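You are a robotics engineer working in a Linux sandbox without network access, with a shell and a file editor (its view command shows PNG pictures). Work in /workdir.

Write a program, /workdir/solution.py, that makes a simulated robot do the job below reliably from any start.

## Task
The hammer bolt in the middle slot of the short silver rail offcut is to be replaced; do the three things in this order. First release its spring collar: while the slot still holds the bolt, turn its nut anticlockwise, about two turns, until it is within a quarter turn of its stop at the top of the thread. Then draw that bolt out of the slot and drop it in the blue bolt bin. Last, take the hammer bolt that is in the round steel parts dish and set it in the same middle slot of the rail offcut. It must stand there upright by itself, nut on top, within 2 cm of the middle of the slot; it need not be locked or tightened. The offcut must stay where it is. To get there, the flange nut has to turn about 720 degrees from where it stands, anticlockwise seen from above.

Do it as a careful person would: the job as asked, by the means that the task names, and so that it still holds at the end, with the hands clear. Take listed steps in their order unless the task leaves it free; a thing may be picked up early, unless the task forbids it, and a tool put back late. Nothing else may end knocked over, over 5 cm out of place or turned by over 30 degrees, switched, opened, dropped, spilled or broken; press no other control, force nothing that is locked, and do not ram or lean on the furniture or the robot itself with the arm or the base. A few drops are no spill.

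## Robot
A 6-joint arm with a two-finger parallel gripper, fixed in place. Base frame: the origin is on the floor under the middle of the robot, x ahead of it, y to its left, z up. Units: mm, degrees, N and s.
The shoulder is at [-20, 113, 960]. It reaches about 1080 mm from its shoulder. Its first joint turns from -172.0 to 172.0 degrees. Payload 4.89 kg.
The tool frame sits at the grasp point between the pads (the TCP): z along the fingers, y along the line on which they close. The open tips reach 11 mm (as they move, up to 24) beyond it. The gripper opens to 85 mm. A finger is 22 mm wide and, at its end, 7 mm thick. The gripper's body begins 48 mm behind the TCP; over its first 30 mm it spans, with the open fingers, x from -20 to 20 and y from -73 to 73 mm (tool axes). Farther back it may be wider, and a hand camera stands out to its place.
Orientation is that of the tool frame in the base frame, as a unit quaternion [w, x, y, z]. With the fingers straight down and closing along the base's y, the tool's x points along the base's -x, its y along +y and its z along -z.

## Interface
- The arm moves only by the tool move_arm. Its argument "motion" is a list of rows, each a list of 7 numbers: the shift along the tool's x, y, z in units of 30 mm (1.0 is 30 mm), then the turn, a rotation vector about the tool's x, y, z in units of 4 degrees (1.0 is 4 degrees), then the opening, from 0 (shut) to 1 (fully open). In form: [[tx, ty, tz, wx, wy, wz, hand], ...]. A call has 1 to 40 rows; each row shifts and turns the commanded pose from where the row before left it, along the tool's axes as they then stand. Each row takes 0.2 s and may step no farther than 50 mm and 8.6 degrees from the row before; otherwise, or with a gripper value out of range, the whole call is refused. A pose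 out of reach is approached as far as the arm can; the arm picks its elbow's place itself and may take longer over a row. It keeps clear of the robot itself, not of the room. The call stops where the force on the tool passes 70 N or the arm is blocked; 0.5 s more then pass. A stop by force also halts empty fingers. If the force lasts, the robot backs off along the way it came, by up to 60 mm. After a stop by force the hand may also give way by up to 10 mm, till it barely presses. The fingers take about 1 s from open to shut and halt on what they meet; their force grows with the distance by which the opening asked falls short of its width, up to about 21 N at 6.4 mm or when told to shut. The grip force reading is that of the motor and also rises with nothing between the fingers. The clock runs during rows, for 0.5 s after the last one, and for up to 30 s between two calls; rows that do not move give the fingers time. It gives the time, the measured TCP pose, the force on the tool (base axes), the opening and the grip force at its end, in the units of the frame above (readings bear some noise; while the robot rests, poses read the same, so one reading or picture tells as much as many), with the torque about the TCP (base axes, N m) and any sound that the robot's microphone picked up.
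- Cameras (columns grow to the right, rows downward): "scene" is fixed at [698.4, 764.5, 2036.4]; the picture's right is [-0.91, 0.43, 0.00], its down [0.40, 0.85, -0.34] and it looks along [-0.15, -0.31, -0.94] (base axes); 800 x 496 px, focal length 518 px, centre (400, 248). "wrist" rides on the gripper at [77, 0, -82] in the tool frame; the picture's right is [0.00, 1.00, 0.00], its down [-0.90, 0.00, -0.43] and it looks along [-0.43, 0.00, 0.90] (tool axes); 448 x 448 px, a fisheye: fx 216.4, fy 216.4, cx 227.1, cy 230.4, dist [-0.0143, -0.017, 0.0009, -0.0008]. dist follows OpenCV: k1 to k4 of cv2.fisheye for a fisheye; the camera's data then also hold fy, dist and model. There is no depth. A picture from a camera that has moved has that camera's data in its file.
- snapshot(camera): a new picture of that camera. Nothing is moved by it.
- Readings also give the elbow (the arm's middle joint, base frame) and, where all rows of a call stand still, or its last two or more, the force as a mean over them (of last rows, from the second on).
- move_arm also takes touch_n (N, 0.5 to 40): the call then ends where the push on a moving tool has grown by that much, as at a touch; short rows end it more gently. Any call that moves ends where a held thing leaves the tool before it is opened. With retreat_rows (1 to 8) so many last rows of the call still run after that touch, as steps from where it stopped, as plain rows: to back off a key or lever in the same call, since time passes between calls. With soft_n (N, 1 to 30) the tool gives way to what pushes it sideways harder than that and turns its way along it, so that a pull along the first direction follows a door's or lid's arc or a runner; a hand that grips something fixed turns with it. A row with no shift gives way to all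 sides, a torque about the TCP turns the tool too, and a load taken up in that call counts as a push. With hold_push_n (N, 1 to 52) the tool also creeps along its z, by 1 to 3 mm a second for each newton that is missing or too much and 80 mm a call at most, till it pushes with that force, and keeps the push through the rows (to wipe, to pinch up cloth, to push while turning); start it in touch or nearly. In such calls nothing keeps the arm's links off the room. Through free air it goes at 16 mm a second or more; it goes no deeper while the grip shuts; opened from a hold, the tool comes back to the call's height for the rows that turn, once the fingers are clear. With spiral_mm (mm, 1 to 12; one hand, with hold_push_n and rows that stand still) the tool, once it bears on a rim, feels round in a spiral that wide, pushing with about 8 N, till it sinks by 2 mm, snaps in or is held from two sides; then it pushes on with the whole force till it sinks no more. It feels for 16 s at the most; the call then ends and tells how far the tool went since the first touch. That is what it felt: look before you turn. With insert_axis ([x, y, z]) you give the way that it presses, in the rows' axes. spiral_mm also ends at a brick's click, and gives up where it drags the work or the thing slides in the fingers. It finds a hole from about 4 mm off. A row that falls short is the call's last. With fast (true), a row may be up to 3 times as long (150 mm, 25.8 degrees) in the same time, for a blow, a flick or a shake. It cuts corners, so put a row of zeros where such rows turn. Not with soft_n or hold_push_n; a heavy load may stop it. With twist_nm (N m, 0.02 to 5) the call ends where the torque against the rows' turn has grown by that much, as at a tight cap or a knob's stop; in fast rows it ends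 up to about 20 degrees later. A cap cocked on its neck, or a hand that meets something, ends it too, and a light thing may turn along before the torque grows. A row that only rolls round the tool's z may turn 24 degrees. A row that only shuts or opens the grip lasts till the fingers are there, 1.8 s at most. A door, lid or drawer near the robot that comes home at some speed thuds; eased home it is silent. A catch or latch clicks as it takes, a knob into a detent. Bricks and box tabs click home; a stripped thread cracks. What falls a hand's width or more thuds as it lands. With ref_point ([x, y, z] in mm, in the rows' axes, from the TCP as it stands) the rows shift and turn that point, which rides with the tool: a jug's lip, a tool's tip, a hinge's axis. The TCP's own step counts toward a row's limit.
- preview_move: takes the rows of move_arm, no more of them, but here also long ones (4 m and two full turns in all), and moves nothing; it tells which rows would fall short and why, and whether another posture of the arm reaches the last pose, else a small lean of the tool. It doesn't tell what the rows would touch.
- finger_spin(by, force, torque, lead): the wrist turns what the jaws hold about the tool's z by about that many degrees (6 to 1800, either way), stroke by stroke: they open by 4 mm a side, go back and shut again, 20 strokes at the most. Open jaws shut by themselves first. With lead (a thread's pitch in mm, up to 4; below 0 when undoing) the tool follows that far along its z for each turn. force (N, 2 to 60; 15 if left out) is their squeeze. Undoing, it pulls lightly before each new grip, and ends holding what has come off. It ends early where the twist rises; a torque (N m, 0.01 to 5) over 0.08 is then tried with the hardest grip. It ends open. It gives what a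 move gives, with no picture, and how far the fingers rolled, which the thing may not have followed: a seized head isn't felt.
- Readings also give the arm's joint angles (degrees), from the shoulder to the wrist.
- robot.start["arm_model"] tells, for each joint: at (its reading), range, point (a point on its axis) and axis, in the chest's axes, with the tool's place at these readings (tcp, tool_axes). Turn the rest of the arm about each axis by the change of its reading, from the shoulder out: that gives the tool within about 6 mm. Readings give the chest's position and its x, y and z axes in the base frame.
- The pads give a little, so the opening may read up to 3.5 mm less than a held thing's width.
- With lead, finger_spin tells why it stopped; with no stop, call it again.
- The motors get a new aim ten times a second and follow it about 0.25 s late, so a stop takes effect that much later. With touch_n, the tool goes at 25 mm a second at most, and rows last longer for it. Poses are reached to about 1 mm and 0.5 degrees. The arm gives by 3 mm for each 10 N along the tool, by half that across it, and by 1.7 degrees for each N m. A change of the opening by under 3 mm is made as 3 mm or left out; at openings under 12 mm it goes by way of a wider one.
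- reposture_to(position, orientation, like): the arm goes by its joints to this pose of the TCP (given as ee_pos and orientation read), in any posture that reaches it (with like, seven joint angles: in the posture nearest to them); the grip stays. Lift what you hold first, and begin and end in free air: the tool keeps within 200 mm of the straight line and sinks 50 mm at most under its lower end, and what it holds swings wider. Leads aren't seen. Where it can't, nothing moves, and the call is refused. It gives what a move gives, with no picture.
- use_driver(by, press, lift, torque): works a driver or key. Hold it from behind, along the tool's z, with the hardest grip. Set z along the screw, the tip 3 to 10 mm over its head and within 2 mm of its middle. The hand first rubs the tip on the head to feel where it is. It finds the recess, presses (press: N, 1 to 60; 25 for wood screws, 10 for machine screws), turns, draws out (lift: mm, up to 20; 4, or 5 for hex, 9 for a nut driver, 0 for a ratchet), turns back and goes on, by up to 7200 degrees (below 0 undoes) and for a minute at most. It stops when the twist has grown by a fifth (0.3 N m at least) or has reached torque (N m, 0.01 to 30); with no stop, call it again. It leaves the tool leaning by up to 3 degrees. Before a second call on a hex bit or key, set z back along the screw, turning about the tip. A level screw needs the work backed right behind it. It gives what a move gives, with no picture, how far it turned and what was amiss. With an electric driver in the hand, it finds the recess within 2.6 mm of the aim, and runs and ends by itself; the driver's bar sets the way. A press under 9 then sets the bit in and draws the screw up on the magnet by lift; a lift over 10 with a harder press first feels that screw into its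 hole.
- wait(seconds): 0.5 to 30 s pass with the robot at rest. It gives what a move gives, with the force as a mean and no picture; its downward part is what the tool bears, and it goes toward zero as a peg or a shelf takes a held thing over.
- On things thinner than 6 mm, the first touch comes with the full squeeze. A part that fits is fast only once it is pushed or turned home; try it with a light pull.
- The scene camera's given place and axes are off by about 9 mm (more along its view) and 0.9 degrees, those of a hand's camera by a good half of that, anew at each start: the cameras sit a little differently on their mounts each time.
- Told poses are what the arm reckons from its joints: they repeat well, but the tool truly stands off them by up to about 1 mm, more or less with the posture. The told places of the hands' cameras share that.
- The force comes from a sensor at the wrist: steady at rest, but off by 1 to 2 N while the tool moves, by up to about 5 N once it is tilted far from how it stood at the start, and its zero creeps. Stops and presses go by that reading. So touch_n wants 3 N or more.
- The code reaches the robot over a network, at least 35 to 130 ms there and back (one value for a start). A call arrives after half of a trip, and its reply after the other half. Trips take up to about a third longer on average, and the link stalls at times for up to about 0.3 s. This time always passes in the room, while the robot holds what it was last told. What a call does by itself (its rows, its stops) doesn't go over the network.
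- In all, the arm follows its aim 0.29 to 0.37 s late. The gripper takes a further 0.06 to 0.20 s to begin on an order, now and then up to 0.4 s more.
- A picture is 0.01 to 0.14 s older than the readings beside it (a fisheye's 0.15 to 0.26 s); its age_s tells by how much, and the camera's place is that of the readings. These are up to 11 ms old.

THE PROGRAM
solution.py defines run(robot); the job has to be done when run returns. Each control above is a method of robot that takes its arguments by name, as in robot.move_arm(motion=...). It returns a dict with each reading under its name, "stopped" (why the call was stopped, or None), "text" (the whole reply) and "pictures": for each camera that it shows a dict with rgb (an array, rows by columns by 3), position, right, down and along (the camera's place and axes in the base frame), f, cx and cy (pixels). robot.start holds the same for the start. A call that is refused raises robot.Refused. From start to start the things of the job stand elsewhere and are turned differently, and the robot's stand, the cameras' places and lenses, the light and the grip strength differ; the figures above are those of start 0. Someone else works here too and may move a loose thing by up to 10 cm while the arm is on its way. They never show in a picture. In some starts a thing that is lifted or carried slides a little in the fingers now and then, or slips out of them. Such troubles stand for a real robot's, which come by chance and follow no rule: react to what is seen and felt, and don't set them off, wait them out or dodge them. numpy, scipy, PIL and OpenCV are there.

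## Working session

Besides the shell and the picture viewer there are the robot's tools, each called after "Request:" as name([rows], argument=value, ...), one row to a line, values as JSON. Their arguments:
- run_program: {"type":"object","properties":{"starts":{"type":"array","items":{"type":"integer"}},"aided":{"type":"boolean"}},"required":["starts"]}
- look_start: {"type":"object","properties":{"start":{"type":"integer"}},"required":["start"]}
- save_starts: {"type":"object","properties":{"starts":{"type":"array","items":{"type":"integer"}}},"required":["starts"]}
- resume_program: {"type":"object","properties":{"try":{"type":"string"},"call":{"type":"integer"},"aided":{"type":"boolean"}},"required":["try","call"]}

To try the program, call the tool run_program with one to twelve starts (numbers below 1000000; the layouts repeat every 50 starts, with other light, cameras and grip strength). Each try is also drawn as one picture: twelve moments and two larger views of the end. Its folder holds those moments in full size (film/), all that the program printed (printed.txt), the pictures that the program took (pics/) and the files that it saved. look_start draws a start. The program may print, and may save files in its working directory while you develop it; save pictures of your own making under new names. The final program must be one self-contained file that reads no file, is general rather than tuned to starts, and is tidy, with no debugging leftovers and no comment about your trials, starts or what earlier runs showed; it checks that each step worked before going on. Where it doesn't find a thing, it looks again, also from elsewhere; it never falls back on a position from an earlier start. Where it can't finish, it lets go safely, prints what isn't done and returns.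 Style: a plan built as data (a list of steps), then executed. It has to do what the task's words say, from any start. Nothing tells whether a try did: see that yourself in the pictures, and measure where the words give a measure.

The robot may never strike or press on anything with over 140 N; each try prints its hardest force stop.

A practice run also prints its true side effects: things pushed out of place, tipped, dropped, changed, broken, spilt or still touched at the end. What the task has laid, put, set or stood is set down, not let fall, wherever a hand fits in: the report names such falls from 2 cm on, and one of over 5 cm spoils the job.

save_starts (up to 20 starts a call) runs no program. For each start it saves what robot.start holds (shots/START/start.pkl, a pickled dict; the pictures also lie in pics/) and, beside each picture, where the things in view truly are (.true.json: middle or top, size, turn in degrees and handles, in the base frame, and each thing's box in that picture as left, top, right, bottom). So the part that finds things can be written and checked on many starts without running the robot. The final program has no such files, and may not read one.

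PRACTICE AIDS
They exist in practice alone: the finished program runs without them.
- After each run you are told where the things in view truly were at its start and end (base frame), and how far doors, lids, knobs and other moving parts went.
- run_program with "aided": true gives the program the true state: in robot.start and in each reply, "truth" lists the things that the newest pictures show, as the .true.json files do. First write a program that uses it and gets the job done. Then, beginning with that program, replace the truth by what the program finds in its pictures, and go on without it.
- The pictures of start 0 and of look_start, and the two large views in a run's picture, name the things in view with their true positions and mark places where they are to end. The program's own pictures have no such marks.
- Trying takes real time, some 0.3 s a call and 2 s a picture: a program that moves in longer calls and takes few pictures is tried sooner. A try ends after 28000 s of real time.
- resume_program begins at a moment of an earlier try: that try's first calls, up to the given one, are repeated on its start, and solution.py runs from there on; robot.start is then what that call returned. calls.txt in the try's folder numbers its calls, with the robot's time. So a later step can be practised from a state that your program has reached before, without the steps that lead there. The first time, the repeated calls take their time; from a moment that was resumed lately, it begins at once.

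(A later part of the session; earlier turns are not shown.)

Request:
run_program(starts=[5,10,12,17,24,25,14,36,39,7], aided=true)

```text
start 5: the program ran to its end; ended at 229 s after 94 calls; force stops 0; side effects: none; picture: runs/016_start5/film.png
truly, at the start (base frame, mm): flange nut middle [777.0, 302.0, 975.0], turned to 720.0 degrees (shut 0.0, open 3703.0); hammer bolt middle [777.0, 302.0, 965.0], turned 97.0 degrees; bolt bin middle [911.0, -220.0, 912.0], turned -119.0 degrees; rail offcut middle [777.0, 302.0, 900.0], turned 97.0 degrees
truly, at the end (base frame, mm): flange nut middle [896.0, -211.0, 894.0], turned to 0.0 degrees (shut 0.0, open 3703.0); bolt bin middle [911.0, -220.0, 912.0], turned -119.0 degrees; hammer bolt middle [777.0, 301.0, 965.0], turned 97.0 degrees; rail offcut middle [777.0, 302.0, 900.0], turned 97.0 degrees; flange nut middle [777.0, 301.0, 979.0], turned to 0.0 degrees (shut 0.0, open 3703.0); sprung washer middle [777.0, 301.0, 953.0], slid to -0.0 (shut 0.0, open 18.0); slotted rail middle [984.0, 502.0, 900.0], turned -45.0 degrees; steel parts dish middle [643.0, -21.0, 871.0], turned -45.0 degrees
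truly, parts that move: flange nut turns from 0 (shut) to 3703 (open) degrees: 720 at the start, 720 to 720 on the way, 720 at the end; flange nut turns from 0 (shut) to 3703 (open) degrees: 720 at the start, 720 to 720 on the way, 720 at the end; sprung washer slides from 0 (shut) to 18 (open) mm: -0 at the start, -0 to -0 on the way, -0 at the end; flange nut turns from 0 (shut) to 3703 (open) degrees: 0 at the start, 0 to 0 on the way, 0 at the end; flange nut turns from 0 (shut) to 3703 (open) degrees: 627.3 at the start, 626.6 to 627.3 on the way, 626.6 at the end; flange nut turns from 0 (shut) to 3703 (open) degrees: 507.8 at the start, 507.8 to 507.8 on the way, 507.8 at the end; flange nut turns from 0 (shut) to 3703 (open) degrees: 507.8 at the start, 387.6 to 507.8 on the way, 387.6 at the end; flange nut turns from 0 (shut) to 3703 (open) degrees: 267.8 at the start, 148.3 to 267.8 on the way, 148.3 at the end
The bolt is replaced.
turned 725 [z21 tw0 L20] 1.0 1.0 11.8 calls 94 t 229.2

start 10: the program ran to its end; ended at 207 s after 89 calls; force stops 0; side effects: none; picture: runs/016_start10/film.png
truly, at the start (base frame, mm): flange nut middle [672.0, 497.0, 975.0], turned to 720.0 degrees (shut 0.0, open 3703.0); hammer bolt middle [672.0, 497.0, 965.0], turned -27.0 degrees; bolt bin middle [556.0, -6.0, 912.0], turned 49.0 degrees; hammer bolt middle [396.0, 226.0, 890.0], turned -45.0 degrees; rail offcut middle [672.0, 497.0, 900.0], turned -27.0 degrees
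truly, at the end (base frame, mm): flange nut middle [542.0, 9.0, 894.0], turned to 0.0 degrees (shut 0.0, open 3703.0); hammer bolt middle [542.0, 9.0, 880.0], turned -72.0 degrees; bolt bin middle [556.0, -6.0, 913.0], turned 49.0 degrees; hammer bolt middle [673.0, 498.0, 965.0], turned -28.0 degrees; rail offcut middle [672.0, 497.0, 900.0], turned -27.0 degrees; flange nut middle [673.0, 498.0, 979.0], turned to 0.0 degrees (shut 0.0, open 3703.0); sprung washer middle [673.0, 498.0, 953.0], slid to -0.0 (shut 0.0, open 18.0); slotted rail middle [736.0, 749.0, 900.0], turned -45.0 degrees; marker pen middle [827.0, 205.0, 859.0], turned -20.0 degrees; short bracket middle [955.0, 276.0, 856.0], turned 25.0 degrees
truly, parts that move: flange nut turns from 0 (shut) to 3703 (open) degrees: 720 at the start, 720 to 720 on the way, 720 at the end; flange nut turns from 0 (shut) to 3703 (open) degrees: 720 at the start, 720 to 720 on the way, 720 at the end; sprung washer slides from 0 (shut) to 18 (open) mm: -0 at the start, -0 to -0 on the way, -0 at the end; flange nut turns from 0 (shut) to 3703 (open) degrees: 0 at the start, 0 to 0 on the way, 0 at the end; flange nut turns from 0 (shut) to 3703 (open) degrees: 720 at the start, 720 to 720 on the way, 720 at the end; flange nut turns from 0 (shut) to 3703 (open) degrees: 606.7 at the start, 606.7 to 606.7 on the way, 606.7 at the end; flange nut turns from 0 (shut) to 3703 (open) degrees: 487.7 at the start, 367 to 487.7 on the way, 367 at the end; flange nut turns from 0 (shut) to 3703 (open) degrees: 487.3 at the start, 487.1 to 487.3 on the way, 487.1 at the end
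The bolt is replaced.
turned 724 [z11 tw-1 L20] 10.1 calls 89 t 207.2

start 12: the program ran to its end; ended at 248 s after 103 calls; force stops 0; side effects: none; picture: runs/016_start12/film.png
truly, at the start (base frame, mm): flange nut middle [839.0, 174.0, 975.0], turned to 720.0 degrees (shut 0.0, open 3703.0); hammer bolt middle [839.0, 174.0, 965.0], turned -50.0 degrees; bolt bin middle [884.0, -251.0, 912.0], turned -29.0 degrees; hammer bolt middle [643.0, -21.0, 890.0], turned -45.0 degrees; rail offcut middle [839.0, 174.0, 900.0], turned -50.0 degrees
truly, at the end (base frame, mm): flange nut middle [842.0, -229.0, 866.0], turned to -0.0 degrees (shut 0.0, open 3703.0); hammer bolt middle [855.0, -228.0, 869.0], turned -88.0 degrees; bolt bin middle [884.0, -251.0, 912.0], turned -29.0 degrees; hammer bolt middle [839.0, 173.0, 965.0], turned -52.0 degrees; rail offcut middle [839.0, 174.0, 900.0], turned -50.0 degrees; flange nut middle [839.0, 173.0, 979.0], turned to 0.0 degrees (shut 0.0, open 3703.0); sprung washer middle [839.0, 173.0, 953.0], slid to -0.0 (shut 0.0, open 18.0); steel parts dish middle [643.0, -21.0, 871.0], turned -45.0 degrees; marker pen middle [1075.0, -42.0, 859.0], turned -20.0 degrees; slotted rail middle [984.0, 502.0, 900.0], turned -45.0 degrees; ring spanner middle [1025.0, -111.0, 854.0], turned -33.0 degrees
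truly, parts that move: flange nut turns from 0 (shut) to 3703 (open) degrees: 720 at the start, 720 to 720 on the way, 720 at the end; flange nut turns from 0 (shut) to 3703 (open) degrees: 720 at the start, 720 to 720 on the way, 720 at the end; sprung washer slides from 0 (shut) to 18 (open) mm: -0 at the start, -0 to -0 on the way, -0 at the end; flange nut turns from 0 (shut) to 3703 (open) degrees: 0 at the start, 0 to 0 on the way, 0 at the end; flange nut turns from 0 (shut) to 3703 (open) degrees: 720 at the start, 720 to 720 on the way, 720 at the end; flange nut turns from 0 (shut) to 3703 (open) degrees: 607.6 at the start, 607.5 to 607.6 on the way, 607.5 at the end; flange nut turns from 0 (shut) to 3703 (open) degrees: 490 at the start, 369 to 490 on the way, 369 at the end; flange nut turns from 0 (shut) to 3703 (open) degrees: 250.3 at the start, 250.3 to 250.3 on the way, 250.3 at the end
The bolt is replaced.
turned 726 [z16 tw-2 L20] 5.6 -5.2 [z20 tw-2 L20] 10.1 calls 103 t 247.5

start 17: the program ran to its end; ended at 209 s after 88 calls; force stops 0; side effects: none; picture: runs/016_start17/film.png
truly, at the start (base frame, mm): flange nut middle [478.0, 675.0, 975.0], turned to 720.0 degrees (shut 0.0, open 3703.0); hammer bolt middle [478.0, 675.0, 965.0], turned -137.0 degrees; bolt bin middle [878.0, 383.0, 912.0], turned -126.0 degrees; hammer bolt middle [420.0, 390.0, 890.0], turned 0.0 degrees; rail offcut middle [478.0, 675.0, 900.0], turned -137.0 degrees
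truly, at the end (base frame, mm): flange nut middle [967.0, 388.0, 866.0], turned to 0.0 degrees (shut 0.0, open 3703.0); hammer bolt middle [954.0, 385.0, 869.0], turned 49.0 degrees; bolt bin middle [878.0, 383.0, 912.0], turned -126.0 degrees; hammer bolt middle [477.0, 674.0, 965.0], turned 42.0 degrees; rail offcut middle [478.0, 675.0, 900.0], turned -137.0 degrees; flange nut middle [477.0, 674.0, 979.0], turned to -0.0 degrees (shut 0.0, open 3703.0); sprung washer middle [477.0, 674.0, 953.0], slid to -0.0 (shut 0.0, open 18.0); marker pen middle [740.0, 680.0, 859.0], turned 25.0 degrees; steel parts dish middle [420.0, 390.0, 871.0], turned 0.0 degrees; ring spanner middle [753.0, 596.0, 854.0], turned 12.0 degrees; short bracket middle [780.0, 820.0, 856.0], turned 70.0 degrees
truly, parts that move: flange nut turns from 0 (shut) to 3703 (open) degrees: 720 at the start, 0 to 720 on the way, 0 at the end; flange nut turns from 0 (shut) to 3703 (open) degrees: 720 at the start, 720 to 720 on the way, 720 at the end; sprung washer slides from 0 (shut) to 18 (open) mm: -0 at the start, -0 to -0 on the way, -0 at the end; flange nut turns from 0 (shut) to 3703 (open) degrees: 0 at the start, 0 to 0 on the way, 0 at the end; flange nut turns from 0 (shut) to 3703 (open) degrees: 597.1 at the start, 597.1 to 597.1 on the way, 597.1 at the end; flange nut turns from 0 (shut) to 3703 (open) degrees: 597.1 at the start, 597.1 to 597.1 on the way, 597.1 at the end; flange nut turns from 0 (shut) to 3703 (open) degrees: 478.1 at the start, 356.5 to 478.1 on the way, 356.5 at the end; flange nut turns from 0 (shut) to 3703 (open) degrees: 478 at the start, 478 to 478 on the way, 478 at the end
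The bolt is replaced.
turned 724 [z13 tw-1 L20] 10.8 calls 88 t 208.7

start 24: the program ran to its end; ended at 253 s after 109 calls; force stops 0; side effects: none; picture: runs/016_start24/film.png
truly, at the start (base frame, mm): flange nut middle [855.0, 121.0, 975.0], turned to 720.0 degrees (shut 0.0, open 3703.0); hammer bolt middle [855.0, 121.0, 965.0], turned -119.0 degrees; bolt bin middle [910.0, -220.0, 912.0], turned -129.0 degrees; hammer bolt middle [643.0, -21.0, 890.0], turned -45.0 degrees; rail offcut middle [855.0, 121.0, 900.0], turned -119.0 degrees; flange nut middle [643.0, -21.0, 904.0], turned to 0.0 degrees (shut 0.0, open 3703.0); sprung washer middle [643.0, -21.0, 878.0], slid to -0.0 (shut 0.0, open 18.0); steel parts dish middle [643.0, -21.0, 871.0], turned -45.0 degrees
truly, at the end (base frame, mm): flange nut middle [823.0, -171.0, 866.0], turned to 0.0 degrees (shut 0.0, open 3703.0); hammer bolt middle [823.0, -184.0, 869.0], turned 2.0 degrees; bolt bin middle [910.0, -220.0, 912.0], turned -129.0 degrees; hammer bolt middle [854.0, 120.0, 965.0], turned 60.0 degrees; rail offcut middle [855.0, 121.0, 900.0], turned -119.0 degrees; flange nut middle [854.0, 120.0, 979.0], turned to 0.0 degrees (shut 0.0, open 3703.0); sprung washer middle [854.0, 120.0, 953.0], slid to -0.0 (shut 0.0, open 18.0); steel parts dish middle [643.0, -21.0, 871.0], turned -45.0 degrees; marker pen middle [1075.0, -42.0, 859.0], turned -20.0 degrees; ring spanner middle [1025.0, -111.0, 854.0], turned -33.0 degrees; sprung washer middle [823.0, -195.0, 871.0], slid to -0.0 (shut 0.0, open 18.0); short bracket middle [1202.0, 29.0, 856.0], turned 25.0 degrees
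truly, parts that move: flange nut turns from 0 (shut) to 3703 (open) degrees: 720 at the start, 720 to 720 on the way, 720 at the end; flange nut turns from 0 (shut) to 3703 (open) degrees: 0 at the start, 0 to 0 on the way, 0 at the end; sprung washer slides from 0 (shut) to 18 (open) mm: -0 at the start, -0 to -0 on the way, -0 at the end; flange nut turns from 0 (shut) to 3703 (open) degrees: 604.8 at the start, 604.8 to 604.8 on the way, 604.8 at the end; flange nut turns from 0 (shut) to 3703 (open) degrees: 485.2 at the start, 365.1 to 485.2 on the way, 365.1 at the end; flange nut turns from 0 (shut) to 3703 (open) degrees: 365.3 at the start, 365.3 to 365.3 on the way, 365.3 at the end; flange nut turns from 0 (shut) to 3703 (open) degrees: 245.1 at the start, 244.9 to 245.1 on the way, 244.9 at the end; flange nut turns from 0 (shut) to 3703 (open) degrees: 244.7 at the start, 124.3 to 244.7 on the way, 124.3 at the end
The bolt is replaced.
turned 725 [z12 tw-5 L20] 1.3 0.9 0.6 1.2 1.6 [z16 tw-1 L20] 11.5 calls 109 t 253.0

start 25: the program ran to its end; ended at 223 s after 96 calls; force stops 0; side effects: none; picture: runs/016_start25/film.png
truly, at the start (base frame, mm): flange nut middle [777.0, -204.0, 975.0], turned to 720.0 degrees (shut 0.0, open 3703.0); hammer bolt middle [777.0, -204.0, 965.0], turned 26.0 degrees; bolt bin middle [368.0, -576.0, 912.0], turned -2.0 degrees; hammer bolt middle [390.0, -170.0, 890.0], turned -90.0 degrees; rail offcut middle [777.0, -204.0, 900.0], turned 26.0 degrees
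truly, at the end (base frame, mm): flange nut middle [362.0, -475.0, 866.0], turned to -0.0 degrees (shut 0.0, open 3703.0); hammer bolt middle [375.0, -479.0, 869.0], turned -97.0 degrees; bolt bin middle [368.0, -576.0, 912.0], turned -2.0 degrees; hammer bolt middle [775.0, -205.0, 965.0], turned 25.0 degrees; rail offcut middle [777.0, -204.0, 900.0], turned 26.0 degrees; flange nut middle [775.0, -205.0, 979.0], turned to 0.0 degrees (shut 0.0, open 3703.0); sprung washer middle [775.0, -205.0, 953.0], slid to -0.0 (shut 0.0, open 18.0); slotted rail middle [1000.0, -41.0, 900.0], turned -90.0 degrees; marker pen middle [680.0, -490.0, 859.0], turned -65.0 degrees; short bracket middle [820.0, -530.0, 856.0], turned -20.0 degrees
truly, parts that move: flange nut turns from 0 (shut) to 3703 (open) degrees: 720 at the start, 0 to 720 on the way, 0 at the end; flange nut turns from 0 (shut) to 3703 (open) degrees: 720 at the start, 720 to 720 on the way, 720 at the end; sprung washer slides from 0 (shut) to 18 (open) mm: -0 at the start, -0 to -0 on the way, -0 at the end; flange nut turns from 0 (shut) to 3703 (open) degrees: 0 at the start, 0 to 0 on the way, 0 at the end; flange nut turns from 0 (shut) to 3703 (open) degrees: 720 at the start, 535.1 to 720 on the way, 535.1 at the end; flange nut turns from 0 (shut) to 3703 (open) degrees: 415.1 at the start, 415.1 to 415.1 on the way, 415.1 at the end; flange nut turns from 0 (shut) to 3703 (open) degrees: 414.1 at the start, 414.1 to 414.1 on the way, 414.1 at the end; flange nut turns from 0 (shut) to 3703 (open) degrees: 296 at the start, 296 to 296 on the way, 296 at the end
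The bolt is replaced.
turned 726 [z14 tw2 L20] 0.6 0.8 11.3 calls 96 t 223.1

start 14: the program ran to its end; ended at 252 s after 116 calls; force stops 0; side effects: none; picture: runs/016_start14/film.png
truly, at the start (base frame, mm): flange nut middle [838.0, 355.0, 975.0], turned to 720.0 degrees (shut 0.0, open 3703.0); hammer bolt middle [838.0, 355.0, 965.0], turned -49.0 degrees; bolt bin middle [954.0, -238.0, 912.0], turned 65.0 degrees; rail offcut middle [838.0, 355.0, 900.0], turned -49.0 degrees
truly, at the end (base frame, mm): flange nut middle [966.0, -298.0, 866.0], turned to 0.0 degrees (shut 0.0, open 3703.0); hammer bolt middle [956.0, -290.0, 869.0], turned 59.0 degrees; bolt bin middle [954.0, -238.0, 912.0], turned 65.0 degrees; hammer bolt middle [838.0, 355.0, 965.0], turned -49.0 degrees; rail offcut middle [838.0, 355.0, 900.0], turned -49.0 degrees; flange nut middle [838.0, 355.0, 979.0], turned to 0.0 degrees (shut 0.0, open 3703.0); sprung washer middle [838.0, 355.0, 953.0], slid to -0.0 (shut 0.0, open 18.0); slotted rail middle [984.0, 572.0, 900.0], turned -45.0 degrees
truly, parts that move: flange nut turns from 0 (shut) to 3703 (open) degrees: 720 at the start, 720 to 720 on the way, 720 at the end; flange nut turns from 0 (shut) to 3703 (open) degrees: 720 at the start, 720 to 720 on the way, 720 at the end; sprung washer slides from 0 (shut) to 18 (open) mm: -0 at the start, -0 to -0 on the way, -0 at the end; flange nut turns from 0 (shut) to 3703 (open) degrees: 0 at the start, 0 to 0 on the way, 0 at the end; flange nut turns from 0 (shut) to 3703 (open) degrees: 689.1 at the start, 569.7 to 689.1 on the way, 569.7 at the end; flange nut turns from 0 (shut) to 3703 (open) degrees: 688.8 at the start, 688.8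 to 688.8 on the way, 688.8 at the end; flange nut turns from 0 (shut) to 3703 (open) degrees: 509.8 at the start, 329.7 to 509.8 on the way, 329.7 at the end; flange nut turns from 0 (shut) to 3703 (open) degrees: 389.9 at the start, 389.8 to 389.9 on the way, 389.8 at the end
The bolt is replaced.
turned 725 [z16 tw-2 L20] 11.9 calls 116 t 252.3

start 36: the program ran to its end; ended at 215 s after 97 calls; force stops 0; side effects: none; picture: runs/016_start36/film.png
truly, at the start (base frame, mm): flange nut middle [848.0, 309.0, 975.0], turned to 720.0 degrees (shut 0.0, open 3703.0); hammer bolt middle [848.0, 309.0, 965.0], turned 137.0 degrees; bolt bin middle [958.0, -313.0, 912.0], turned 177.0 degrees; hammer bolt middle [643.0, -21.0, 890.0], turned -45.0 degrees; rail offcut middle [848.0, 309.0, 900.0], turned 137.0 degrees; flange nut middle [643.0, -21.0, 904.0], turned to 0.0 degrees (shut 0.0, open 3703.0)
truly, at the end (base frame, mm): flange nut middle [978.0, -414.0, 866.0], turned to -0.0 degrees (shut 0.0, open 3703.0); hammer bolt middle [967.0, -407.0, 869.0], turned -132.0 degrees; bolt bin middle [958.0, -313.0, 912.0], turned 177.0 degrees; hammer bolt middle [848.0, 310.0, 965.0], turned -43.0 degrees; rail offcut middle [848.0, 309.0, 900.0], turned 137.0 degrees; flange nut middle [848.0, 310.0, 979.0], turned to 0.0 degrees (shut 0.0, open 3703.0); sprung washer middle [848.0, 310.0, 953.0], slid to -0.0 (shut 0.0, open 18.0); slotted rail middle [984.0, 502.0, 900.0], turned -45.0 degrees
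truly, parts that move: flange nut turns from 0 (shut) to 3703 (open) degrees: 720 at the start, 720 to 720 on the way, 720 at the end; flange nut turns from 0 (shut) to 3703 (open) degrees: 0 at the start, 0 to 0 on the way, 0 at the end; sprung washer slides from 0 (shut) to 18 (open) mm: -0 at the start, -0 to -0 on the way, -0 at the end; flange nut turns from 0 (shut) to 3703 (open) degrees: 720 at the start, 720 to 720 on the way, 720 at the end; flange nut turns from 0 (shut) to 3703 (open) degrees: 606.6 at the start, 606.6 to 606.6 on the way, 606.6 at the end; flange nut turns from 0 (shut) to 3703 (open) degrees: 606.2 at the start, 605.8 to 606.2 on the way, 605.8 at the end; flange nut turns from 0 (shut) to 3703 (open) degrees: 485.1 at the start, 485.1 to 485.1 on the way, 485.1 at the end; flange nut turns from 0 (shut) to 3703 (open) degrees: 485.1 at the start, 485.1 to 485.1 on the way, 485.1 at the end
The bolt is replaced.
turned 725 [z12 tw2 L20] 0.7 0.4 11.3 calls 97 t 214.8

start 39: the program ran to its end; ended at 217 s after 91 calls; force stops 0; side effects: none; picture: runs/016_start39/film.png
truly, at the start (base frame, mm): flange nut middle [265.0, 817.0, 975.0], turned to 720.0 degrees (shut 0.0, open 3703.0); hammer bolt middle [265.0, 817.0, 965.0], turned 160.0 degrees; bolt bin middle [786.0, 421.0, 912.0], turned -60.0 degrees; rail offcut middle [265.0, 817.0, 900.0], turned 160.0 degrees; flange nut middle [370.0, 440.0, 904.0], turned to 0.0 degrees (shut 0.0, open 3703.0)
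truly, at the end (base frame, mm): flange nut middle [773.0, 412.0, 894.0], turned to 0.0 degrees (shut 0.0, open 3703.0); bolt bin middle [786.0, 421.0, 912.0], turned -60.0 degrees; hammer bolt middle [265.0, 817.0, 965.0], turned -21.0 degrees; rail offcut middle [265.0, 817.0, 900.0], turned 160.0 degrees; flange nut middle [265.0, 817.0, 979.0], turned to 0.0 degrees (shut 0.0, open 3703.0); sprung washer middle [265.0, 817.0, 953.0], slid to -0.0 (shut 0.0, open 18.0); slotted rail middle [241.0, 1050.0, 900.0], turned 0.0 degrees
truly, parts that move: flange nut turns from 0 (shut) to 3703 (open) degrees: 720 at the start, 720 to 720 on the way, 720 at the end; flange nut turns from 0 (shut) to 3703 (open) degrees: 0 at the start, 0 to 0 on the way, 0 at the end; sprung washer slides from 0 (shut) to 18 (open) mm: -0 at the start, -0 to -0 on the way, -0 at the end; flange nut turns from 0 (shut) to 3703 (open) degrees: 720 at the start, 516.9 to 720 on the way, 516.9 at the end; flange nut turns from 0 (shut) to 3703 (open) degrees: 636.6 at the start, 636.4 to 636.6 on the way, 636.4 at the end; flange nut turns from 0 (shut) to 3703 (open) degrees: 517.2 at the start, 517.2 to 517.2 on the way, 517.2 at the end; flange nut turns from 0 (shut) to 3703 (open) degrees: 396.5 at the start, 396.4 to 396.5 on the way, 396.4 at the end; flange nut turns from 0 (shut) to 3703 (open) degrees: 277.1 at the start, 156.9 to 277.1 on the way, 156.9 at the end
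The bolt is replaced.
turned 725 [z18 tw0 L16] 11.9 calls 91 t 216.8

start 7: the program ran to its end; ended at 208 s after 88 calls; force stops 0; side effects: none; picture: runs/016_start7/film.png
truly, at the start (base frame, mm): flange nut middle [806.0, 68.0, 975.0], turned to 720.0 degrees (shut 0.0, open 3703.0); hammer bolt middle [806.0, 68.0, 965.0], turned -88.0 degrees; bolt bin middle [475.0, -79.0, 912.0], turned 2.0 degrees; hammer bolt middle [490.0, 130.0, 890.0], turned -90.0 degrees; rail offcut middle [806.0, 68.0, 900.0], turned -88.0 degrees; flange nut middle [490.0, 130.0, 904.0], turned to 0.0 degrees (shut 0.0, open 3703.0); sprung washer middle [490.0, 130.0, 878.0], slid to -0.0 (shut 0.0, open 18.0); steel parts dish middle [490.0, 130.0, 871.0], turned -90.0 degrees
truly, at the end (base frame, mm): flange nut middle [475.0, -59.0, 894.0], turned to 0.0 degrees (shut 0.0, open 3703.0); hammer bolt middle [475.0, -59.0, 880.0], turned -103.0 degrees; bolt bin middle [475.0, -79.0, 913.0], turned 2.0 degrees; hammer bolt middle [806.0, 68.0, 965.0], turned -88.0 degrees; rail offcut middle [806.0, 68.0, 900.0], turned -88.0 degrees; flange nut middle [806.0, 68.0, 979.0], turned to 0.0 degrees (shut 0.0, open 3703.0); sprung washer middle [806.0, 68.0, 953.0], slid to -0.0 (shut 0.0, open 18.0); marker pen middle [780.0, -190.0, 859.0], turned -65.0 degrees; ring spanner middle [696.0, -203.0, 854.0], turned -78.0 degrees; short bracket middle [920.0, -230.0, 856.0], turned -20.0 degrees; steel parts dish middle [490.0, 130.0, 871.0], turned -90.0 degrees; slotted rail middle [1100.0, 258.0, 900.0], turned -90.0 degrees; sprung washer middle [475.0, -59.0, 868.0], slid to -0.0 (shut 0.0, open 18.0)
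truly, parts that move: flange nut turns from 0 (shut) to 3703 (open) degrees: 720 at the start, 720 to 720 on the way, 720 at the end; flange nut turns from 0 (shut) to 3703 (open) degrees: 0 at the start, 0 to 0 on the way, 0 at the end; sprung washer slides from 0 (shut) to 18 (open) mm: -0 at the start, -0 to -0 on the way, -0 at the end; flange nut turns from 0 (shut) to 3703 (open) degrees: 720 at the start, 720 to 720 on the way, 720 at the end; flange nut turns from 0 (shut) to 3703 (open) degrees: 639.8 at the start, 520.5 to 639.8 on the way, 520.5 at the end; flange nut turns from 0 (shut) to 3703 (open) degrees: 400.8 at the start, 400.6 to 400.8 on the way, 400.6 at the end; flange nut turns from 0 (shut) to 3703 (open) degrees: 280.7 at the start, 160.6 to 280.7 on the way, 160.6 at the end; flange nut turns from 0 (shut) to 3703 (open) degrees: 40.4 at the start, -0 to 40.4 on the way, 0 at the end
The bolt is replaced.
turned 725 [z12 tw0 L20] 11.0 calls 88 t 208.4
```

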